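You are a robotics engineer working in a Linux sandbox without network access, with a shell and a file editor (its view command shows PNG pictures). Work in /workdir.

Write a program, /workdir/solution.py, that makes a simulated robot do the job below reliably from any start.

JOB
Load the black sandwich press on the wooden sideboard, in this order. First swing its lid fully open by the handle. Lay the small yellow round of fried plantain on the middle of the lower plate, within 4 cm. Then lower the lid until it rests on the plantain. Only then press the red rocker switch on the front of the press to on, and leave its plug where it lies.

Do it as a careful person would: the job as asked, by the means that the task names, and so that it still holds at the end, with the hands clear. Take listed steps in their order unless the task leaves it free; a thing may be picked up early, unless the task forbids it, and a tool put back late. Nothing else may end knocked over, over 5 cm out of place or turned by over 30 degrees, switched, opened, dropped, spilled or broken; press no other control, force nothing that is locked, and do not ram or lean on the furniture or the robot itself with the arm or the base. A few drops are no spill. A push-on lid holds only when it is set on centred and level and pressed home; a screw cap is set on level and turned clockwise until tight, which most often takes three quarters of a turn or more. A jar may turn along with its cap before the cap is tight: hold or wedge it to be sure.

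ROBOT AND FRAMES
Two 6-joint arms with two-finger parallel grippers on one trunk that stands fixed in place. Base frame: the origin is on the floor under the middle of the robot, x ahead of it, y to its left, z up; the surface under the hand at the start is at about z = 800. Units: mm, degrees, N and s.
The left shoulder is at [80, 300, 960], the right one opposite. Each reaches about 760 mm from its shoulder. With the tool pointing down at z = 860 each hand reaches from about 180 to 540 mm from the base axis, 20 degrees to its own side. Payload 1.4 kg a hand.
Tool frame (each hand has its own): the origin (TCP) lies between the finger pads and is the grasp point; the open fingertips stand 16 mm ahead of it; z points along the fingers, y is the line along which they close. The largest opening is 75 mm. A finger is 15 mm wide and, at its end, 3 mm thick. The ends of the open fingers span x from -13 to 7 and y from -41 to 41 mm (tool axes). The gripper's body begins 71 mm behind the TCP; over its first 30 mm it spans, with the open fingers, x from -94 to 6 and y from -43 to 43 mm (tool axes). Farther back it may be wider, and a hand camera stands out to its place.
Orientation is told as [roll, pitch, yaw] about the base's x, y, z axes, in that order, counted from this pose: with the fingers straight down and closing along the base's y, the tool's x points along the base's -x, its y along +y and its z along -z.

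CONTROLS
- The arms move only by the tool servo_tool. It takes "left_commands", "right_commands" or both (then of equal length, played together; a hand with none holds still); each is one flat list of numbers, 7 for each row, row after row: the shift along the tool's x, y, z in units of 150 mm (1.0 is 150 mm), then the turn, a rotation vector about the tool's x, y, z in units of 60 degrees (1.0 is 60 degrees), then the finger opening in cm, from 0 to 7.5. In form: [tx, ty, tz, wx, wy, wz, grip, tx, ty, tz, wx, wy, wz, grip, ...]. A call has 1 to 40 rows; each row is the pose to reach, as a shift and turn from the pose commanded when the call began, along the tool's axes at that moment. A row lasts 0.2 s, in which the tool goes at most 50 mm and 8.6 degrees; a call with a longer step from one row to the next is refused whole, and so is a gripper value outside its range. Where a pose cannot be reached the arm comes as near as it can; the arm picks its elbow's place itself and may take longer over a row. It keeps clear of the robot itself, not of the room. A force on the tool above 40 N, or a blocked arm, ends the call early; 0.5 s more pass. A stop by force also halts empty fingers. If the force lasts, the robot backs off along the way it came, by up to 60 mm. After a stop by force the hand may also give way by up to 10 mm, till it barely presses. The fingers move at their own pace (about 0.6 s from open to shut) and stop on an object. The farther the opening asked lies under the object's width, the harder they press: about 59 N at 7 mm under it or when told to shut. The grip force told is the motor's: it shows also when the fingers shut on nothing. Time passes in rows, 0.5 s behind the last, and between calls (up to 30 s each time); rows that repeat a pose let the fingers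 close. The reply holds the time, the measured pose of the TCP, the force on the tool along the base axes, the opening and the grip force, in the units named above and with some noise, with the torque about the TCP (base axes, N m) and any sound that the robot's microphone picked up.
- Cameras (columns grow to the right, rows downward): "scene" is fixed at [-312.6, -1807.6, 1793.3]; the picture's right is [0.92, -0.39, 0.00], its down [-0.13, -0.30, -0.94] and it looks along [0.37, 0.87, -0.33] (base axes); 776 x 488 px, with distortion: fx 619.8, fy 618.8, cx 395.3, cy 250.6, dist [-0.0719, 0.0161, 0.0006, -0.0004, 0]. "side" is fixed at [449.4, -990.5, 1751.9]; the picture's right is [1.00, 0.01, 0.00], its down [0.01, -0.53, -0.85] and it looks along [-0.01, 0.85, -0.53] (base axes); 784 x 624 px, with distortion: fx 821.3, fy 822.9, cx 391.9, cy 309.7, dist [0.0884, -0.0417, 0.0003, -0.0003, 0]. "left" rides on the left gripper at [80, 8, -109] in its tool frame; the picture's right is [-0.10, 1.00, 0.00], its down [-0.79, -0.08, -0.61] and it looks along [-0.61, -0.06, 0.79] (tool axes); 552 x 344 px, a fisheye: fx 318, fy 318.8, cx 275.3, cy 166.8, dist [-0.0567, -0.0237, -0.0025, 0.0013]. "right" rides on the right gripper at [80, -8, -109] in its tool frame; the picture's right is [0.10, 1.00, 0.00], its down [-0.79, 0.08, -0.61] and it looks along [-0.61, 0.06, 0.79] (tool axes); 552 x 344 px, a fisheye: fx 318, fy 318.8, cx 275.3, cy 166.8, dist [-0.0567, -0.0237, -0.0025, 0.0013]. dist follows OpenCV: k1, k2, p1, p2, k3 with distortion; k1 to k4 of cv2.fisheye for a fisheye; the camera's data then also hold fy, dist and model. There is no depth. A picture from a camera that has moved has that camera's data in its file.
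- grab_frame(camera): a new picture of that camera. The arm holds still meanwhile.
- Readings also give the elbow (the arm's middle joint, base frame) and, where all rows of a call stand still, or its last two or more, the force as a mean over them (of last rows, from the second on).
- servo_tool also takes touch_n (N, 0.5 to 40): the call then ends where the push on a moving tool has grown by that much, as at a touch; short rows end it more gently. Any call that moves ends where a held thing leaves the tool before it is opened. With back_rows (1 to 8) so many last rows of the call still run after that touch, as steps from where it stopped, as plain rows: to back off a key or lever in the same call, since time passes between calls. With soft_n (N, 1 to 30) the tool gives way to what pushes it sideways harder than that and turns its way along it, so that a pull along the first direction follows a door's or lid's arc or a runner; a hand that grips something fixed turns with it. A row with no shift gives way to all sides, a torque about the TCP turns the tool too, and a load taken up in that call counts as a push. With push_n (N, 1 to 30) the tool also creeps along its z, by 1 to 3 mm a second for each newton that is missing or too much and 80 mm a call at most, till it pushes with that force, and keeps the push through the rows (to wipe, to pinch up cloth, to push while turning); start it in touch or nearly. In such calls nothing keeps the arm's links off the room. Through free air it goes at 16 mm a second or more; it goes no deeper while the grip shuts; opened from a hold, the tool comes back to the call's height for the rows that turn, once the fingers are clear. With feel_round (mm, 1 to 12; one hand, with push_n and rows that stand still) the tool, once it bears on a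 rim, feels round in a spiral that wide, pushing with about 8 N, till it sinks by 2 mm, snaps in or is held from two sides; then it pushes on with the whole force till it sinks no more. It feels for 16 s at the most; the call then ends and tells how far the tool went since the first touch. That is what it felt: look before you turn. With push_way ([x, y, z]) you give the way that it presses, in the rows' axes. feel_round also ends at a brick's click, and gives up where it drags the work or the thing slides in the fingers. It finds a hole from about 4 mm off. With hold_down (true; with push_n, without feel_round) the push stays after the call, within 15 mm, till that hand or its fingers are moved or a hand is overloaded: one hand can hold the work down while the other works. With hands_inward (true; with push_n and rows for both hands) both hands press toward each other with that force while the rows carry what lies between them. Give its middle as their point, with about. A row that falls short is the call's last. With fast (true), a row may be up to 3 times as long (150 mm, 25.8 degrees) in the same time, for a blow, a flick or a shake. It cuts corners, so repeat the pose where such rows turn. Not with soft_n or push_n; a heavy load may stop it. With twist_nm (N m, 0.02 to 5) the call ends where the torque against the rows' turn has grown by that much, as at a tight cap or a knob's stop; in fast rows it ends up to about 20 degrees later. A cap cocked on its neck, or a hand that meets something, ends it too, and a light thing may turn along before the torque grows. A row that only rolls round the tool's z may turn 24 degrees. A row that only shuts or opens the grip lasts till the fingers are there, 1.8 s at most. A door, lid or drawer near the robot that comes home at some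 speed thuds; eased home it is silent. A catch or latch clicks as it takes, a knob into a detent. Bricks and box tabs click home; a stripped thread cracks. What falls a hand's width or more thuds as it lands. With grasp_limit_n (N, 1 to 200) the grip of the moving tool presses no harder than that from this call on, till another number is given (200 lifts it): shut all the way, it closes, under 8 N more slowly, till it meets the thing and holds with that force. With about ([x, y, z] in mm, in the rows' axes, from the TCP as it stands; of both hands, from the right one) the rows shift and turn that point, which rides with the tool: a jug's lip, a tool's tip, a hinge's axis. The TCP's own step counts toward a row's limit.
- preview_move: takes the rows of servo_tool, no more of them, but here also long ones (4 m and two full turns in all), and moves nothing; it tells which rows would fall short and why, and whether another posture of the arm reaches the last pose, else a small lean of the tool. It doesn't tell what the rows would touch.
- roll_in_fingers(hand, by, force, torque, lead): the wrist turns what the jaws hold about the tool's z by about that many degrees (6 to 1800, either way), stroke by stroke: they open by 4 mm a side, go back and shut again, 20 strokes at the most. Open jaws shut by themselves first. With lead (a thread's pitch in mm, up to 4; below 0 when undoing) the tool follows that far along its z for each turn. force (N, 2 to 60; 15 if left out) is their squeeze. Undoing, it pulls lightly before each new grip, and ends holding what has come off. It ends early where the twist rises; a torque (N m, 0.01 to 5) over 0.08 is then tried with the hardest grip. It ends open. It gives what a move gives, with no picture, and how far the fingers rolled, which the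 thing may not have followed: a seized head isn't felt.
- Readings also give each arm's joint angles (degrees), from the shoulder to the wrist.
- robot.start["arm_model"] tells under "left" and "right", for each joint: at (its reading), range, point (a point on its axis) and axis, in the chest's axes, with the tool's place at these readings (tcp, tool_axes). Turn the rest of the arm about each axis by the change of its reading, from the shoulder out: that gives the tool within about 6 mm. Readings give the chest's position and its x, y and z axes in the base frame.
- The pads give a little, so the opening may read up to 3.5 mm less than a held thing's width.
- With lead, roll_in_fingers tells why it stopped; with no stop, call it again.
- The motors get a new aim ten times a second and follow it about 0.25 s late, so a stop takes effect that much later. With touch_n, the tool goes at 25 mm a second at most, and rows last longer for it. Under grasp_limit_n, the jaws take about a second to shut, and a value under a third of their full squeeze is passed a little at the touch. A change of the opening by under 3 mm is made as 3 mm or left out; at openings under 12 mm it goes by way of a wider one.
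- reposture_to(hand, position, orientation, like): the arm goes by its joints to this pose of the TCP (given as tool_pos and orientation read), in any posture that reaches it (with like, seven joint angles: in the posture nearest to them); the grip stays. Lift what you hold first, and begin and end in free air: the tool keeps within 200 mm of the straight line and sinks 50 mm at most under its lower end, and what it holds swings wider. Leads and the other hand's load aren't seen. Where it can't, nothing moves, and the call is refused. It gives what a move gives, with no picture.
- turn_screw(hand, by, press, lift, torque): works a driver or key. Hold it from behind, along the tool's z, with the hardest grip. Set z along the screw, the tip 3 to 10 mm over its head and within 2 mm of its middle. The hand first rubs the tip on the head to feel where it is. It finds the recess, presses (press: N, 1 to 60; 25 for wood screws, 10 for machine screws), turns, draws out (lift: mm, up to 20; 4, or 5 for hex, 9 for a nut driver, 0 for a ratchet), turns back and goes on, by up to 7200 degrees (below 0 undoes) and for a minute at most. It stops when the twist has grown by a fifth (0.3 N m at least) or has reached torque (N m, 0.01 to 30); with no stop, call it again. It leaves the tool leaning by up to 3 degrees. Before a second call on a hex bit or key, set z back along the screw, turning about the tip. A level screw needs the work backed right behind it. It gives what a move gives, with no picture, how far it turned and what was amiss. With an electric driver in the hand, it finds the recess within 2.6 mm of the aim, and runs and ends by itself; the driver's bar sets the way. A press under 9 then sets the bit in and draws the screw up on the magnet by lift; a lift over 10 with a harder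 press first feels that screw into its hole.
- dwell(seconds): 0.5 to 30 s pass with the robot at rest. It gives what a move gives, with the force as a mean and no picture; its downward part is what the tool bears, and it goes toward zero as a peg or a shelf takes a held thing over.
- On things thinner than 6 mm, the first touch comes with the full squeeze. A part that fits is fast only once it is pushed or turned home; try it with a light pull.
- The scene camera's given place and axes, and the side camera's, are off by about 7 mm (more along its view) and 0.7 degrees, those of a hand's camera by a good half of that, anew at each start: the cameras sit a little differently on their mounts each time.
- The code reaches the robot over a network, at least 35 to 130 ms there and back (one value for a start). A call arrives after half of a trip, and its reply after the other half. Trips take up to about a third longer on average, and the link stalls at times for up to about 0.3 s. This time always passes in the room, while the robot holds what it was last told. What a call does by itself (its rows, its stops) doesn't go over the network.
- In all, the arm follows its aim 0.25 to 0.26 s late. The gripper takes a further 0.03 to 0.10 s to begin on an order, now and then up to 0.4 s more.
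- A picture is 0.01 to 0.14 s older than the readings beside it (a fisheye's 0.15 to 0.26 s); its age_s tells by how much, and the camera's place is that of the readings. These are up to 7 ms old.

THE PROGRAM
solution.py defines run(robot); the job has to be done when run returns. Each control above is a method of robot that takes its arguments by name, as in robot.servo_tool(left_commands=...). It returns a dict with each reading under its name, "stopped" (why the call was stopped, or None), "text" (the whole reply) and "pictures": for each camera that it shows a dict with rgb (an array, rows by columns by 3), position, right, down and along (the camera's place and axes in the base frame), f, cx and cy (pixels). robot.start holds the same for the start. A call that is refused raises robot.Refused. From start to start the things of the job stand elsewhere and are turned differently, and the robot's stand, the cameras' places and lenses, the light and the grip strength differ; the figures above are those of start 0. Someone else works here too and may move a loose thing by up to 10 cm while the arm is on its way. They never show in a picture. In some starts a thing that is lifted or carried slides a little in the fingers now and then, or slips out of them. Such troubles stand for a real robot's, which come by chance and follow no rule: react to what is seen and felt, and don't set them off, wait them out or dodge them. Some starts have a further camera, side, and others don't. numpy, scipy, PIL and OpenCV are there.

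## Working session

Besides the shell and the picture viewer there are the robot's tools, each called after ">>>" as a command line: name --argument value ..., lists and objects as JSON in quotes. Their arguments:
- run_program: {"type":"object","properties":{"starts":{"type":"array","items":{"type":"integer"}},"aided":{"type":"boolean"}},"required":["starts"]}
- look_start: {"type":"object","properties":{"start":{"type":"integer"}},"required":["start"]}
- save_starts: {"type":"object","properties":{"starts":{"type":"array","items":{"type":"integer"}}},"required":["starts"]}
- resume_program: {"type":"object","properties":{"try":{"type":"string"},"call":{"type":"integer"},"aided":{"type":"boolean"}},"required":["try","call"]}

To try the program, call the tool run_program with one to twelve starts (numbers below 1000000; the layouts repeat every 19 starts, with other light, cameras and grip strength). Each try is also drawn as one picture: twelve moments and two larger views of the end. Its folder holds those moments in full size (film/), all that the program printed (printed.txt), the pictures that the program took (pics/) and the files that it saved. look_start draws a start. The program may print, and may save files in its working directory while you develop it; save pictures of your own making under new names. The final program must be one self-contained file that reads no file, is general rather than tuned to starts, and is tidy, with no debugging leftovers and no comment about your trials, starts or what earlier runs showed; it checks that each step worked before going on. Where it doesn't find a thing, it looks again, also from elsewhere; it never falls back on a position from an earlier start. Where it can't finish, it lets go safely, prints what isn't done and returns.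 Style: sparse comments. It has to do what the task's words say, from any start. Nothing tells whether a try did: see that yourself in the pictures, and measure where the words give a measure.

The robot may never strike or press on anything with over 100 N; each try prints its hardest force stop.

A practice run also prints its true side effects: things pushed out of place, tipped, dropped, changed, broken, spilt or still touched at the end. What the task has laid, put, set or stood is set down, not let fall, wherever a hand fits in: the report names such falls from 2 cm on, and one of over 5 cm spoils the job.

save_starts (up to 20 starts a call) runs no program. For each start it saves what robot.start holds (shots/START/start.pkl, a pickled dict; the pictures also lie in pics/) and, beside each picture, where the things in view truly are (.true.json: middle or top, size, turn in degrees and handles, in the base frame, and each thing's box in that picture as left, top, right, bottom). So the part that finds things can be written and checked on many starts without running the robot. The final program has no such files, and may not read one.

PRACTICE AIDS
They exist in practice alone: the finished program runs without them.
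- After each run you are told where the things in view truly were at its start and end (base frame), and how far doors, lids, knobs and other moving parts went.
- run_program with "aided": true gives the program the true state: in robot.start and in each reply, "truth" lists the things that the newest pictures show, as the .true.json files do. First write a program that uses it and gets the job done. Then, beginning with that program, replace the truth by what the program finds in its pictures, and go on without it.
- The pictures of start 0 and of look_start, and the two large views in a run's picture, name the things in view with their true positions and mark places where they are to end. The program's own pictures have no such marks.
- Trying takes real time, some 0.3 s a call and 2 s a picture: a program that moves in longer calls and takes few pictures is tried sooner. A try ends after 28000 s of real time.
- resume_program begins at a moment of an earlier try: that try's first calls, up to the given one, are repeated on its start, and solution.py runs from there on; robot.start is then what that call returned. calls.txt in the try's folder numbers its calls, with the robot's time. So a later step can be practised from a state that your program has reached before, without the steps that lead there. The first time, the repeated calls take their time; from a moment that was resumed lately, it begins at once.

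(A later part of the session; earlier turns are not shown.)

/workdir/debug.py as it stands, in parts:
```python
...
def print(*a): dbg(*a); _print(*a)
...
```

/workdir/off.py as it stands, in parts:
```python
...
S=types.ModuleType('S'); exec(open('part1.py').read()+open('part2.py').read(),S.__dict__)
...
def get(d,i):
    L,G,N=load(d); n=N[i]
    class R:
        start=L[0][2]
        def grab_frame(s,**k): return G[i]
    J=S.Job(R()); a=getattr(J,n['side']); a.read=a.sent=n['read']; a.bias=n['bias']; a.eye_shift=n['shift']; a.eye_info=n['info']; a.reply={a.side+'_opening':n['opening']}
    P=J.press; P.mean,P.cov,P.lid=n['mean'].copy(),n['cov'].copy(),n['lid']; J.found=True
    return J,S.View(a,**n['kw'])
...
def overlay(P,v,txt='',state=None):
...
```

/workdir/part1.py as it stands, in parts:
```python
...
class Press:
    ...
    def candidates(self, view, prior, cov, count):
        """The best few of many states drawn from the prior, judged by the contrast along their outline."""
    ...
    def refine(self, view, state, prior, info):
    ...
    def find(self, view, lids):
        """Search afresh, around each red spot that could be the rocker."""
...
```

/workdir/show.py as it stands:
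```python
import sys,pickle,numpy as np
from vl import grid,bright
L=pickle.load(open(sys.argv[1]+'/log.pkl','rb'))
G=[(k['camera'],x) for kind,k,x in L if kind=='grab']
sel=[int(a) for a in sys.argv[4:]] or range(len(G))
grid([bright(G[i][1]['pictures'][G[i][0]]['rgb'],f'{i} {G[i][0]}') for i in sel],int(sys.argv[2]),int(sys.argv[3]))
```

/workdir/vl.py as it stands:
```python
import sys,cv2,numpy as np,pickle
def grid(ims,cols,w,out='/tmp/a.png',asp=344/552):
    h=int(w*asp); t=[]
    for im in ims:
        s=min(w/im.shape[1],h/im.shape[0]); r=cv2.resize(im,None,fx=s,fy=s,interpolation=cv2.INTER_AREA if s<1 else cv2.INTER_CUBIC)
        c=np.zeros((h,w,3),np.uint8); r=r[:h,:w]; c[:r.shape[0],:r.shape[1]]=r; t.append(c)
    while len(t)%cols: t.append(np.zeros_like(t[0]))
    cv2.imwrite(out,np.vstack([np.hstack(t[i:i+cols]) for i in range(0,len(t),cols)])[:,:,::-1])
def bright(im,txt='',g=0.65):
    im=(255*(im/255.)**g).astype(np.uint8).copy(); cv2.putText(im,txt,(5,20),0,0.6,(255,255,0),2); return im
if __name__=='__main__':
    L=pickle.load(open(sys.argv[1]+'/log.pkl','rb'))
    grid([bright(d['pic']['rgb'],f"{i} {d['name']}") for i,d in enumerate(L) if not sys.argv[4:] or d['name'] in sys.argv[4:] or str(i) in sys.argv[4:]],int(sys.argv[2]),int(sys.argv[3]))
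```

>>> run_program --starts '[7,15,34,26]' --aided true

```text
start 7: the program ran to its end; ended at 162 s after 83 calls; force stops 0; side effects: none; picture: runs/013_start7/film.png
truly, at the start (base frame, mm): sandwich press plate middle [572.0, 113.0, 893.0], turned to -0.0 degrees (shut 0.0, open 100.0); fried plantain round middle [481.0, -203.0, 811.0], turned -162.0 degrees; sandwich press switch middle [661.0, -19.0, 828.0], turned to -7.0 degrees (shut -7.0, open 7.0); sandwich press plug middle [479.0, 320.0, 821.0], turned -90.0 degrees; sandwich press cord middle [503.0, 294.0, 837.0]; lantern switch middle [536.0, 430.0, 835.0], turned to -0.0 degrees (shut 0.0, open 44.0); lantern bail middle [554.0, 430.0, 978.0], turned to 0.1 degrees (shut -80.0, open 80.0); storm lantern middle [600.0, 430.0, 897.0], turned -90.0 degrees; sandwich press middle [576.0, 135.0, 834.0], turned -10.0 degrees; coin middle [444.0, -654.0, 811.0], turned 129.0 degrees; radio middle [652.0, -571.0, 896.0], turned -95.0 degrees; top sideboard drawer middle [514.0, -50.0, 630.0], slid to 0.0 (shut 0.0, open 308.0); radio volume knob middle [596.0, -618.0, 856.0], turned to 0.0 degrees (shut 0.0, open 270.0); trinket dish middle [460.0, -670.0, 812.0], turned 90.0 degrees; door key middle [460.0, -670.0, 812.0], turned 120.0 degrees; coin middle [482.0, -670.0, 809.0], turned 170.0 degrees
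truly, at the end (base frame, mm): sandwich press plate middle [573.0, 115.0, 906.0], turned to 5.2 degrees (shut 0.0, open 100.0); fried plantain round middle [574.0, 119.0, 869.0], turned -132.0 degrees; sandwich press switch middle [661.0, -18.0, 827.0], turned to 7.0 degrees (shut -7.0, open 7.0); sandwich press cord middle [503.0, 294.0, 837.0]; sandwich press plug middle [479.0, 320.0, 821.0], turned -90.0 degrees; sandwich press middle [576.0, 136.0, 834.0], turned -10.0 degrees; lantern bail middle [554.0, 430.0, 978.0], turned to 0.1 degrees (shut -80.0, open 80.0); radio middle [652.0, -571.0, 896.0], turned -95.0 degrees; lantern switch middle [536.0, 430.0, 835.0], turned to -0.0 degrees (shut 0.0, open 44.0); storm lantern middle [600.0, 430.0, 897.0], turned -90.0 degrees; radio volume knob middle [596.0, -618.0, 856.0], turned to 0.0 degrees (shut 0.0, open 270.0); storm lantern plug middle [788.0, 300.0, 1000.0], turned -90.0 degrees
truly, parts that move: sandwich press plate turns from 0 (shut) to 100 (open) degrees: -0 at the start, -0 to 100 on the way, 5.2 at the end; sandwich press switch turns from -7 (shut) to 7 (open) degrees: -7 at the start, -7 to 7 on the way, 7 at the end; lantern switch turns from 0 (shut) to 44 (open) degrees: -0 at the start, -0 to -0 on the way, -0 at the end; lantern bail turns from -80 (shut) to 80 (open) degrees: 0.1 at the start, 0.1 to 0.1 on the way, 0.1 at the end; top sideboard drawer slides from 0 (shut) to 308 (open) mm: 0 at the start, 0 to 0 on the way, 0 at the end; radio volume knob turns from 0 (shut) to 270 (open) degrees: 0 at the start, 0 to 0 on the way, 0 at the end; radio tuning knob turns from 0 (shut) to 270 (open) degrees: 0 at the start, 0 to 0 on the way, 0 at the end; middle sideboard drawer slides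 from 0 (shut) to 308 (open) mm: 0 at the start, 0 to 0 on the way, 0 at the end
The press is loaded, shut on the plantain and switched on.

start 15: the program ran to its end; ended at 169 s after 84 calls; force stops 0; side effects: none; picture: runs/013_start15/film.png
truly, at the start (base frame, mm): sandwich press plate middle [572.0, 163.0, 893.0], turned to -0.0 degrees (shut 0.0, open 100.0); fried plantain round middle [535.0, -167.0, 811.0], turned 1.0 degrees; sandwich press switch middle [661.0, 31.0, 828.0], turned to -7.0 degrees (shut -7.0, open 7.0); sandwich press plug middle [479.0, 370.0, 821.0], turned -90.0 degrees; sandwich press cord middle [503.0, 344.0, 837.0]; lantern switch middle [536.0, 480.0, 835.0], turned to -0.0 degrees (shut 0.0, open 44.0); sandwich press middle [576.0, 185.0, 834.0], turned -10.0 degrees; coin middle [444.0, -604.0, 811.0], turned 129.0 degrees; lantern bail middle [554.0, 480.0, 978.0], turned to 0.1 degrees (shut -80.0, open 80.0); trinket dish middle [460.0, -620.0, 812.0], turned 90.0 degrees; door key middle [460.0, -620.0, 812.0], turned 120.0 degrees; radio volume knob middle [596.0, -568.0, 856.0], turned to 0.0 degrees (shut 0.0, open 270.0); radio middle [652.0, -521.0, 896.0], turned -95.0 degrees; coin middle [482.0, -620.0, 809.0], turned 170.0 degrees; storm lantern middle [600.0, 480.0, 897.0], turned -90.0 degrees; coin middle [448.0, -640.0, 809.0], turned 90.0 degrees
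truly, at the end (base frame, mm): sandwich press plate middle [573.0, 165.0, 905.0], turned to 4.8 degrees (shut 0.0, open 100.0); fried plantain round middle [559.0, 159.0, 869.0], turned 28.0 degrees; sandwich press switch middle [661.0, 32.0, 827.0], turned to 6.9 degrees (shut -7.0, open 7.0); sandwich press cord middle [503.0, 345.0, 837.0]; sandwich press plug middle [479.0, 370.0, 821.0], turned -90.0 degrees; sandwich press middle [576.0, 186.0, 834.0], turned -10.0 degrees; lantern bail middle [554.0, 480.0, 978.0], turned to 0.1 degrees (shut -80.0, open 80.0); radio middle [652.0, -521.0, 896.0], turned -95.0 degrees; lantern switch middle [536.0, 480.0, 835.0], turned to -0.0 degrees (shut 0.0, open 44.0); storm lantern middle [600.0, 480.0, 897.0], turned -90.0 degrees; top sideboard drawer middle [514.0, 0.0, 630.0], slid to 0.0 (shut 0.0, open 308.0); radio volume knob middle [596.0, -568.0, 856.0], turned to 0.0 degrees (shut 0.0, open 270.0); storm lantern plug middle [788.0, 350.0, 1000.0], turned -90.0 degrees
truly, parts that move: sandwich press plate turns from 0 (shut) to 100 (open) degrees: -0 at the start, -0 to 100 on the way, 4.8 at the end; sandwich press switch turns from -7 (shut) to 7 (open) degrees: -7 at the start, -7 to 7 on the way, 6.9 at the end; lantern switch turns from 0 (shut) to 44 (open) degrees: -0 at the start, -0 to -0 on the way, -0 at the end; lantern bail turns from -80 (shut) to 80 (open) degrees: 0.1 at the start, 0.1 to 0.1 on the way, 0.1 at the end; radio volume knob turns from 0 (shut) to 270 (open) degrees: 0 at the start, 0 to 0 on the way, 0 at the end; radio tuning knob turns from 0 (shut) to 270 (open) degrees: 0 at the start, 0 to 0 on the way, 0 at the end; top sideboard drawer slides from 0 (shut) to 308 (open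) mm: 0 at the start, 0 to 0 on the way, 0 at the end; middle sideboard drawer slides from 0 (shut) to 308 (open) mm: 0 at the start, 0 to 0 on the way, 0 at the end
The press is loaded, shut on the plantain and switched on.

start 34: the program ran to its end; ended at 162 s after 81 calls; force stops 0; side effects: none; picture: runs/013_start34/film.png
truly, at the start (base frame, mm): sandwich press plate middle [572.0, 163.0, 893.0], turned to -0.0 degrees (shut 0.0, open 100.0); fried plantain round middle [535.0, -167.0, 811.0], turned 1.0 degrees; sandwich press switch middle [661.0, 31.0, 828.0], turned to -7.0 degrees (shut -7.0, open 7.0); sandwich press plug middle [479.0, 370.0, 821.0], turned -90.0 degrees; sandwich press cord middle [503.0, 344.0, 837.0]; lantern switch middle [536.0, 480.0, 835.0], turned to -0.0 degrees (shut 0.0, open 44.0); sandwich press middle [576.0, 185.0, 834.0], turned -10.0 degrees; coin middle [444.0, -604.0, 811.0], turned 129.0 degrees; lantern bail middle [554.0, 480.0, 978.0], turned to 0.1 degrees (shut -80.0, open 80.0); trinket dish middle [460.0, -620.0, 812.0], turned 90.0 degrees; door key middle [460.0, -620.0, 812.0], turned 120.0 degrees; radio volume knob middle [596.0, -568.0, 856.0], turned to 0.0 degrees (shut 0.0, open 270.0); radio middle [652.0, -521.0, 896.0], turned -95.0 degrees; coin middle [482.0, -620.0, 809.0], turned 170.0 degrees; storm lantern middle [600.0, 480.0, 897.0], turned -90.0 degrees; coin middle [448.0, -640.0, 809.0], turned 90.0 degrees
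truly, at the end (base frame, mm): sandwich press plate middle [573.0, 165.0, 905.0], turned to 4.8 degrees (shut 0.0, open 100.0); fried plantain round middle [558.0, 159.0, 869.0], turned 29.0 degrees; sandwich press switch middle [661.0, 32.0, 827.0], turned to 7.0 degrees (shut -7.0, open 7.0); sandwich press cord middle [503.0, 344.0, 837.0]; sandwich press plug middle [479.0, 370.0, 821.0], turned -90.0 degrees; sandwich press middle [576.0, 186.0, 834.0], turned -10.0 degrees; lantern bail middle [554.0, 480.0, 978.0], turned to 0.1 degrees (shut -80.0, open 80.0); radio middle [652.0, -521.0, 896.0], turned -95.0 degrees; lantern switch middle [536.0, 480.0, 835.0], turned to -0.0 degrees (shut 0.0, open 44.0); storm lantern middle [600.0, 480.0, 897.0], turned -90.0 degrees; radio volume knob middle [596.0, -568.0, 856.0], turned to 0.0 degrees (shut 0.0, open 270.0); storm lantern plug middle [788.0, 350.0, 1000.0], turned -90.0 degrees
truly, parts that move: sandwich press plate turns from 0 (shut) to 100 (open) degrees: -0 at the start, -0 to 100 on the way, 4.8 at the end; sandwich press switch turns from -7 (shut) to 7 (open) degrees: -7 at the start, -7 to 7 on the way, 7 at the end; lantern switch turns from 0 (shut) to 44 (open) degrees: -0 at the start, -0 to -0 on the way, -0 at the end; lantern bail turns from -80 (shut) to 80 (open) degrees: 0.1 at the start, 0.1 to 0.1 on the way, 0.1 at the end; radio volume knob turns from 0 (shut) to 270 (open) degrees: 0 at the start, 0 to 0 on the way, 0 at the end; radio tuning knob turns from 0 (shut) to 270 (open) degrees: 0 at the start, 0 to 0 on the way, 0 at the end; top sideboard drawer slides from 0 (shut) to 308 (open) mm: 0 at the start, 0 to 0 on the way, 0 at the end
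The press is loaded, shut on the plantain and switched on.

start 26: the program ran to its end; ended at 258 s after 120 calls; force stops 0; side effects: none; picture: runs/013_start26/film.png
truly, at the start (base frame, mm): sandwich press plate middle [572.0, 113.0, 893.0], turned to -0.0 degrees (shut 0.0, open 100.0); fried plantain round middle [481.0, -203.0, 811.0], turned -162.0 degrees; sandwich press switch middle [661.0, -19.0, 828.0], turned to -7.0 degrees (shut -7.0, open 7.0); sandwich press plug middle [479.0, 320.0, 821.0], turned -90.0 degrees; sandwich press cord middle [503.0, 294.0, 837.0]; lantern switch middle [536.0, 430.0, 835.0], turned to -0.0 degrees (shut 0.0, open 44.0); lantern bail middle [554.0, 430.0, 978.0], turned to 0.1 degrees (shut -80.0, open 80.0); storm lantern middle [600.0, 430.0, 897.0], turned -90.0 degrees; sandwich press middle [576.0, 135.0, 834.0], turned -10.0 degrees; coin middle [444.0, -654.0, 811.0], turned 129.0 degrees; radio middle [652.0, -571.0, 896.0], turned -95.0 degrees; top sideboard drawer middle [514.0, -50.0, 630.0], slid to 0.0 (shut 0.0, open 308.0); radio volume knob middle [596.0, -618.0, 856.0], turned to 0.0 degrees (shut 0.0, open 270.0); trinket dish middle [460.0, -670.0, 812.0], turned 90.0 degrees; door key middle [460.0, -670.0, 812.0], turned 120.0 degrees; coin middle [482.0, -670.0, 809.0], turned 170.0 degrees
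truly, at the end (base frame, mm): sandwich press plate middle [570.0, 123.0, 906.0], turned to 5.4 degrees (shut 0.0, open 100.0); fried plantain round middle [583.0, 140.0, 868.0], turned -133.0 degrees; sandwich press switch middle [650.0, -15.0, 827.0], turned to 7.0 degrees (shut -7.0, open 7.0); sandwich press cord middle [510.0, 299.0, 839.0]; sandwich press plug middle [481.0, 320.0, 821.0], turned -90.0 degrees; sandwich press middle [575.0, 143.0, 834.0], turned -13.0 degrees; lantern bail middle [554.0, 430.0, 978.0], turned to 0.1 degrees (shut -80.0, open 80.0); lantern switch middle [536.0, 430.0, 835.0], turned to -0.0 degrees (shut 0.0, open 44.0); storm lantern middle [600.0, 430.0, 897.0], turned -90.0 degrees; top sideboard drawer middle [514.0, -50.0, 630.0], slid to 0.0 (shut 0.0, open 308.0); radio middle [652.0, -571.0, 896.0], turned -95.0 degrees; storm lantern plug middle [788.0, 300.0, 1000.0], turned -90.0 degrees; radio volume knob middle [596.0, -618.0, 856.0], turned to 0.0 degrees (shut 0.0, open 270.0); storm lantern cord middle [742.0, 335.0, 845.0]
truly, parts that move: sandwich press plate turns from 0 (shut) to 100 (open) degrees: -0 at the start, -0 to 100 on the way, 5.4 at the end; sandwich press switch turns from -7 (shut) to 7 (open) degrees: -7 at the start, -7 to 7 on the way, 7 at the end; lantern switch turns from 0 (shut) to 44 (open) degrees: -0 at the start, -0 to -0 on the way, -0 at the end; lantern bail turns from -80 (shut) to 80 (open) degrees: 0.1 at the start, 0.1 to 0.1 on the way, 0.1 at the end; top sideboard drawer slides from 0 (shut) to 308 (open) mm: 0 at the start, 0 to 0 on the way, 0 at the end; radio volume knob turns from 0 (shut) to 270 (open) degrees: 0 at the start, 0 to 0 on the way, 0 at the end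; radio tuning knob turns from 0 (shut) to 270 (open) degrees: 0 at the start, 0 to 0 on the way, 0 at the end; middle sideboard drawer slides from 0 (shut) to 308 (open) mm: 0 at the start, 0 to 0 on the way, 0 at the end
Trying again to open the lid: the left hand does not see the press.
Trying again to open the lid: the left hand cannot reach [ 471.   29. 1012.].
Trying again to switch the press on: the switch cannot be seen.
Trying again to switch the press on: the switch cannot be seen.
Trying again to switch the press on: the switch cannot be seen.
Trying again to switch the press on: the switch cannot be seen.
The press is loaded, shut on the plantain and switched on.
```

```bash
cd /workdir && cut -c1-135 runs/013_start26/dbg.txt | uniq; for n in 7 15 34; do grep 'settle\|held\|NOTE\|choose' runs/013_start$n/dbg.txt | cut -c1-90; echo; done; python3 show.py runs/013_start26 5 384
```

```text
 fit#0 r 0.80/45 lid -2.6 [661.2 338.2 871.2  -6.7] b[ 0.1  0.4  0.1  0.5  0.3 -0.9] true -0.0 [597.0, 251.0]
 fit#1 l FAILED true -0.0 [597.0, 251.0]
 fit#2 l FAILED true -0.0 [597.0, 251.0]
 fit#3 l FAILED true -0.0 [597.0, 251.0]
Trying again to open the lid: the left hand does not see the press.
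 fit#4 r 0.77/43 lid -2.4 [662.5 339.2 871.1  -6.9] b[ 0.1  0.3  0.1  0.6  0.3 -0.9] true -0.0 [597.0, 251.0]
 fit#5 l FAILED true -0.0 [597.0, 251.0]
 fit#5 l 0.64/78 lid -2.3 [657.  264.6 871.6  -8.3] b[-0.3 -0.2  0.5 -1.4  4.3 -1.4] true -0.0 [597.0, 251.0]
Trying again to open the lid: the left hand cannot reach [ 471.   29. 1012.].
 fit#6 r 0.65/43 lid 1.1 [647.3 240.  872.  -13. ] b[-0.8  1.2  0.5 -1.4  0.8  2. ] true -0.0 [597.0, 251.0]
 fit#7 l FAILED true -0.0 [597.0, 251.0]
 fit#7 l 0.59/77 lid 0.9 [604.3 243.5 871.9 -13.4] b[ 0.2 -0.4  0.8  0.8  1.3 -4.3] true -0.0 [597.0, 251.0]
 fit#8 l 0.81/127 lid 0.8 [605.2 241.8 871.8 -12.9] b[-0.  -0.1  0.4  0.9  0.6 -4.5] true -0.0 [597.0, 251.0]
 fit#9 l 0.78/89 lid 0.8 [601.5 243.1 872.  -12.1] b[ 0.1 -0.6  0.8  0.2  0.6 -3.4] true -0.0 [597.0, 251.0]
 settle l t60.4 miss [-0.1  0.2 -2.4] F[-0.1 -1.2 -0.6]
 swing 1>104 hand 101.6 op 21.9 miss [-14.9  -5.6   6.5] F[-7.2  0.6  1. ]
 fit#11 r FAILED true 100.0 [599.0, 255.0]
 fit#11 r 0.80/54 lid 99.5 [637.7 236.6 871.9 -15.1] b[-0.8  1.6 -0.1 -0.5  1.1  1.3] true 100.0 [599.0, 255.0]
 fit#12 r 0.89/144 lid 98.7 [625.6 236.9 871.5 -14.4] b[-2.4  2.3 -1.9  2.3  1.1 -1.3] true 100.0 [599.0, 255.0]
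 food#12 None true [481.0, -203.0, 811.0] 0
 food#13 [ 488.  -222.2  812.2] up1 pl0 wh1 0.74 true [481.0, -203.0, 811.0] 0
 food#14 [ 484.2 -221.4  809.2] up1 pl0 wh1 0.71 true [481.0, -203.0, 811.0] 0
 choose [ 480.6 -222.1  818.9] head 10 dip 70 gap 10 elbow 99
 food#15 [ 484.1 -222.8  809.7] up1 pl0 wh1 0.70 true [481.0, -203.0, 811.0] 0
 food#16 [ 482.6 -223.1  808.4] up1 pl0 wh1 0.91 true [481.0, -203.0, 811.0] 0
 settle r t95.4 miss [ 0.7 -0.1 -0.2] F[0.2 0.9 2.2]
 held [ 5.1 -0.9 11.9] 29.7
 choose [586.5 103.8 885.8] head 37 dip 36 gap 20 elbow 53
 held [ 6.6  0.  12.7] 29.7
 fit#18 r 0.78/98 lid 98.6 [622.2 232.4 871.5 -14.2] b[-3.   2.  -2.4  3.4  0.8 -2.6] true 100.0 [599.0, 255.0]
 settle r t118.5 miss [0.7 1.2 1.7] F[-5.8 -4.5  0.6]
 fit#19 r 0.91/134 lid 98.7 [623.2 231.9 871.3 -14.2] b[-2.9  2.2 -2.6  3.9  0.8 -2.6] true 100.0 [599.0, 255.0]
 food#19 [600.7 111.9 871.6] up1 pl1 wh1 0.44 true [584.0, 139.0, 869.0] 0
 swing 99>12 hand 9.4 op 21.9 miss [ -9.2  15.  -16.2] F[-3.9  4.   0.8]
 swing 12>4 hand 7.8 op 22.1 miss [-6.2 21.8 16.9] F[-9.7  9.4  5.7]
 swing 8>4 hand 7.8 op 22.1 miss [-6.  21.9 16.9] F[-8.1  6.4  7. ]
 fit#20 r 0.81/79 lid 5.4 [622.6 232.2 871.3 -14.9] b[-2.9  2.4 -2.8  3.7  0.9 -2.4] true 5.4 [602.0, 258.0]
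 choose [658.1 -58.3 827.1] head 55 dip 24 gap 13 elbow 61
 fit#21 r FAILED true 5.4 [602.0, 258.0]
Trying again to switch the press on: the switch cannot be seen.
 choose [658.1 -58.3 825.6] head 55 dip 24 gap 13 elbow 61
 fit#22 r FAILED true 5.4 [602.0, 258.0]
Trying again to switch the press on: the switch cannot be seen.
 choose [658.1 -58.3 828.6] head 55 dip 24 gap 12 elbow 61
 fit#23 r FAILED true 5.4 [602.0, 258.0]
 fit#23 r 0.61/41 lid 5.4 [623.5 230.8 871.2 -16.2] b[-2.9  2.  -2.6  3.7  0.7 -2. ] true 5.4 [602.0, 258.0]
 fit#24 r FAILED true 5.4 [602.0, 258.0]
Trying again to switch the press on: the switch cannot be seen.
 choose [653.8 -60.8 827. ] head 59 dip 24 gap 15 elbow 57
 fit#25 r 0.60/45 lid 5.5 [623.  230.9 871.2 -16.1] b[-2.9  1.9 -2.5  3.6  0.7 -2. ] true 5.4 [602.0, 258.0]
 fit#26 r FAILED true 5.4 [602.0, 258.0]
Trying again to switch the press on: the switch cannot be seen.
 choose [653.6 -60.7 826. ] head 59 dip 24 gap 14 elbow 57
 fit#27 r 0.60/46 lid 5.5 [622.6 230.9 871.2 -16.1] b[-2.9  1.8 -2.4  3.6  0.7 -1.9] true 5.4 [602.0, 258.0]
 fit#28 r 0.60/57 lid 5.6 [622.1 230.7 871.2 -16. ] b[-2.9  1.8 -2.4  3.6  0.9 -2. ] true 5.4 [602.0, 258.0]
 settle r t242.0 miss [ 0.4  0.8 -0.7] F[-5.  -1.1  2.4]
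 settle r t244.2 miss [-0.2  0.5  0.2] F[-6.8 -1.9  2.3]
 settle r t245.3 miss [ 1.  -1.7  0.9] F[-7.8 -1.9  2. ]
 settle r t246.5 miss [ 1.9 -5.1 -1.2] F[-7.1 -4.2  3.1]
   NOTE 248.8 heard: click
 lamp#29 True
The press is loaded, shut on the plantain and switched on.
 settle l t31.0 miss [ 0.9 -0.9 -0.5] F[-2.8  3.2  0.9]
 choose [ 466.3 -208.2  818.6] head 13 dip 48 gap 12 elbow 129
 settle r t66.3 miss [ 0.3 -0.7  0.2] F[-4.1  0.2  0.9]
 held [ 5.7 -0.9 12.2] 29.2
 choose [565.8 115.7 882.2] head 39 dip 40 gap 19 elbow 49
 held [ 7.4 -0.2 13.2] 29.1
 settle r t87.7 miss [ 2.1  2.3 -1.3] F[7.  5.  2.5]
 choose [651.8 -37.7 825.7] head 60 dip 22 gap 11 elbow 57
 settle r t142.9 miss [-0.8  0.2 -3.5] F[ 1.1  0.5 -1.4]
 settle r t146.6 miss [-0.2  0.2  0. ] F[ 1.4 -0.7  0.6]
 settle r t147.8 miss [-1.5 -2.3 -1.9] F[-7.8 -2.6  2.7]
 settle r t148.9 miss [ 3.2 -5.5 -1.4] F[-7.7 -2.6  3.2]
   NOTE 152.4 heard: click

 settle l t32.2 miss [2.1 0.7 0.8] F[-0.4 -0.6  1.6]
 choose [ 526.7 -162.6  817.3] head 16 dip 48 gap 11 elbow 110
 settle r t68.6 miss [ 0.8 -0.8  0.5] F[-4.1  0.2  0.9]
 held [ 3.5  0.5 11. ] 29.1
 choose [553.9 162.7 880.2] head 43 dip 34 gap 18 elbow 50
 held [ 3.6  0.8 11. ] 29.1
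 settle r t89.5 miss [0.  0.9 2.3] F[-5.9 -6.4  1.4]
 choose [652.6  25.1 825.7] head 51 dip 22 gap 10 elbow 61
 settle r t145.4 miss [ 0.3  0.2 -1.6] F[3.2 0.7 0. ]
 settle r t148.8 miss [-0.2 -0.2 -0.2] F[-6.6 -2.4  3.1]
 settle r t150.0 miss [-1.3  0.1 -1.4] F[-9.  -3.6  2.6]
 settle r t151.2 miss [ 3.4 -3.2 -0.6] F[-2.  -1.6  1.1]
   NOTE 158.3 heard: click

 settle l t30.2 miss [ 1.7  0.1 -0.3] F[-4.1  4.4  1. ]
 choose [ 527.3 -162.6  819.3] head 16 dip 48 gap 12 elbow 110
 settle r t66.4 miss [0.5 0.1 0.4] F[-4.3 -1.6  1.6]
 held [ 4.4  0.4 11.4] 29.8
 choose [552.8 162.5 881.5] head 43 dip 34 gap 19 elbow 51
 held [ 3.9  0.5 11.1] 29.8
 settle r t89.4 miss [ 0.   0.5 -0.8] F[7.5 7.4 0.6]
 choose [651.6  25.2 825.9] head 51 dip 22 gap 11 elbow 61
 settle r t143.5 miss [ 0.2  0.6 -0.4] F[ 0.5 -0.6  1.9]
 settle r t147.0 miss [ 0.6  0.  -0.3] F[-6.9 -2.2  1.8]
 settle r t148.2 miss [ 1.4 -1.4 -1. ] F[-7.6 -3.2  2.4]
 settle r t149.3 miss [ 2.4 -3.9 -1. ] F[-6.1 -3.6  2.4]
   NOTE 152.0 heard: click
```

View /tmp/a.png

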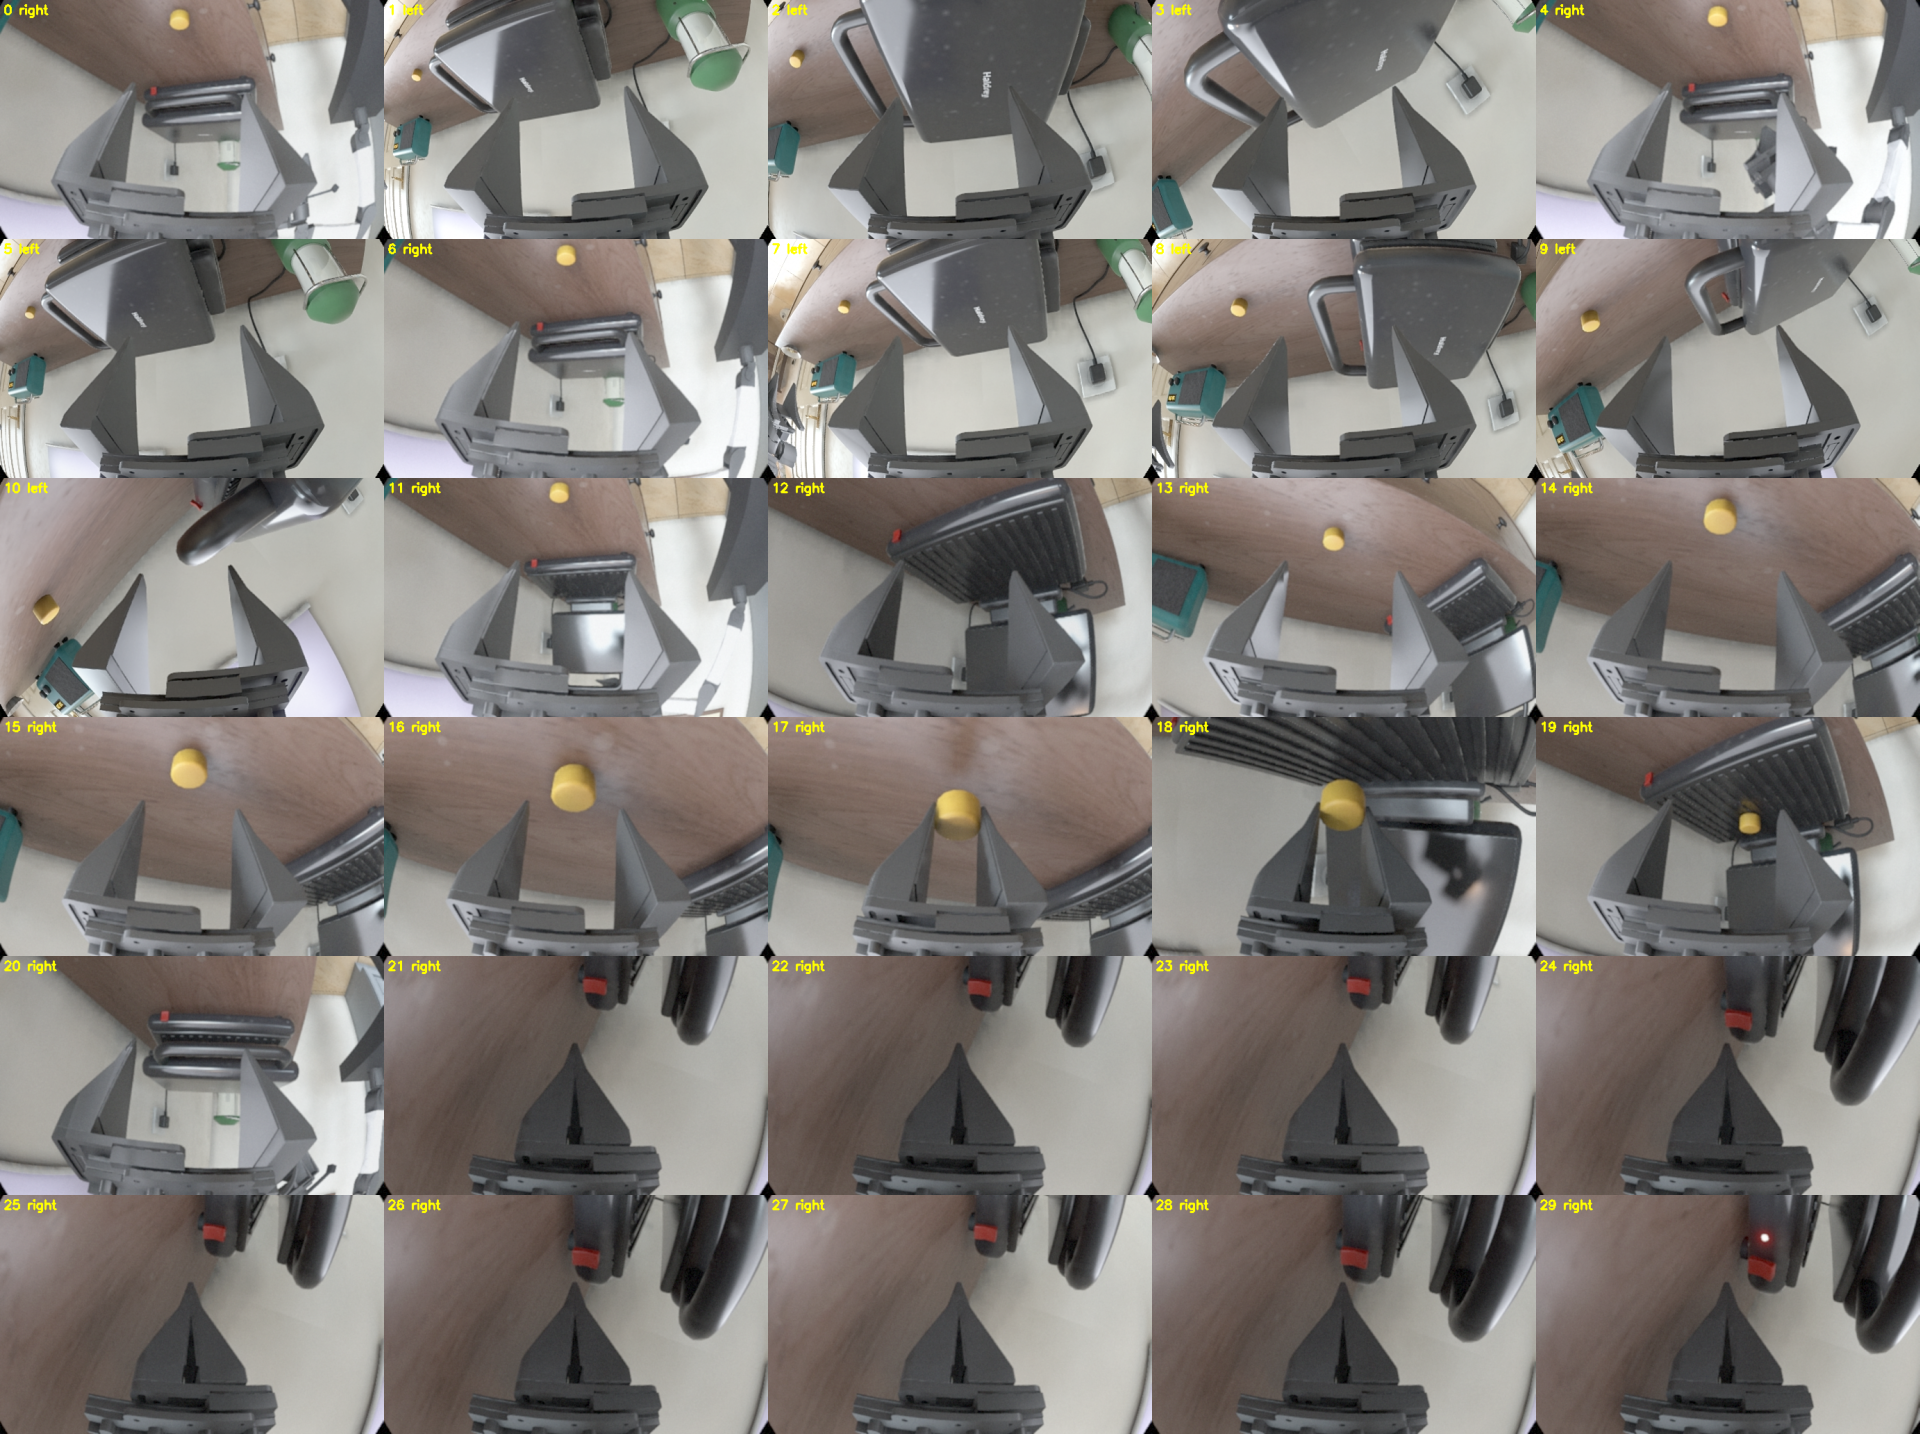

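```bash
cd /workdir && export OMP_NUM_THREADS=1 && cat > t24.py <<'E'
from off import *
from vl import grid
d='runs/013_start26'
ims=[]
J,v=get(d,0); P=J.press; m0,c0=P.mean.copy(),P.cov.copy()
print(P.find(v,[0.]),P.mean[:4],P.lid); ims.append(overlay(P,v,'found')[100:500,250:954])
cov=c0.copy(); cov[[0,1,3],[0,1,3]]=[400,400,9]; P.mean=m0.copy(); P.mean[:4]=[597,251,871,-10]
prior=np.r_[P.mean,np.zeros(6),0]; cv=S.block_diag(cov,np.diag(np.r_[S.JOINT_PLAY,.3]**2)); info=np.linalg.inv(cv)
F=[P.refine(v,c[1],prior,info) for c in P.candidates(v,prior,cv,6000)]
for f in F: print(round(f.share,2),round(f.length),f.state[:4],f.state[10:16])
f=max(F,key=lambda f:f.share*f.length); ims.append(overlay(P,v,'near truth',f.state)[100:500,250:954])
g=lambda a,lo,hi:np.dstack([np.clip((a-lo)/(hi-lo)*255,0,255).astype(np.uint8)]*3)
ims.append(g(v.backdrop,0,2.8)); 
for i in (24,28):
    J,v=get(d,i); P=J.press; prior=np.r_[P.mean,np.zeros(6),P.lid]; info=np.linalg.inv(S.block_diag(P.cov,np.diag(np.r_[S.JOINT_PLAY,.3]**2)))
    f=P.refine(v,prior,prior,info); print(i,f.share,f.length,v.arm.eye_shift); ims.append(overlay(P,v,str(i),f.state)[:400,400:])
ims.append(g(v.backdrop,0,2.8))
grid(ims,3,640,asp=400/704)
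E
python3 t24.py
```

```text
True [661.2 338.2 871.2  -6.7] -2.5617310499892585
0.93 62 [602.5 245.3 871.  -10.1] [ 0.6  0.6 -0.3  1.4  1.8 -0. ]
0.93 62 [602.5 245.3 871.  -10.1] [ 0.6  0.6 -0.3  1.4  1.8 -0. ]
0.93 62 [602.5 245.3 871.  -10.1] [ 0.6  0.6 -0.3  1.4  1.8 -0. ]
0.93 62 [602.5 245.3 871.  -10.1] [ 0.6  0.6 -0.3  1.4  1.8 -0. ]
24 0.47456234047709517 44.91364446099477 [-0.3  1.3 -1.4]
28 0.5887838806704618 56.43759820678106 [-0.3  1.3 -1.5]
```

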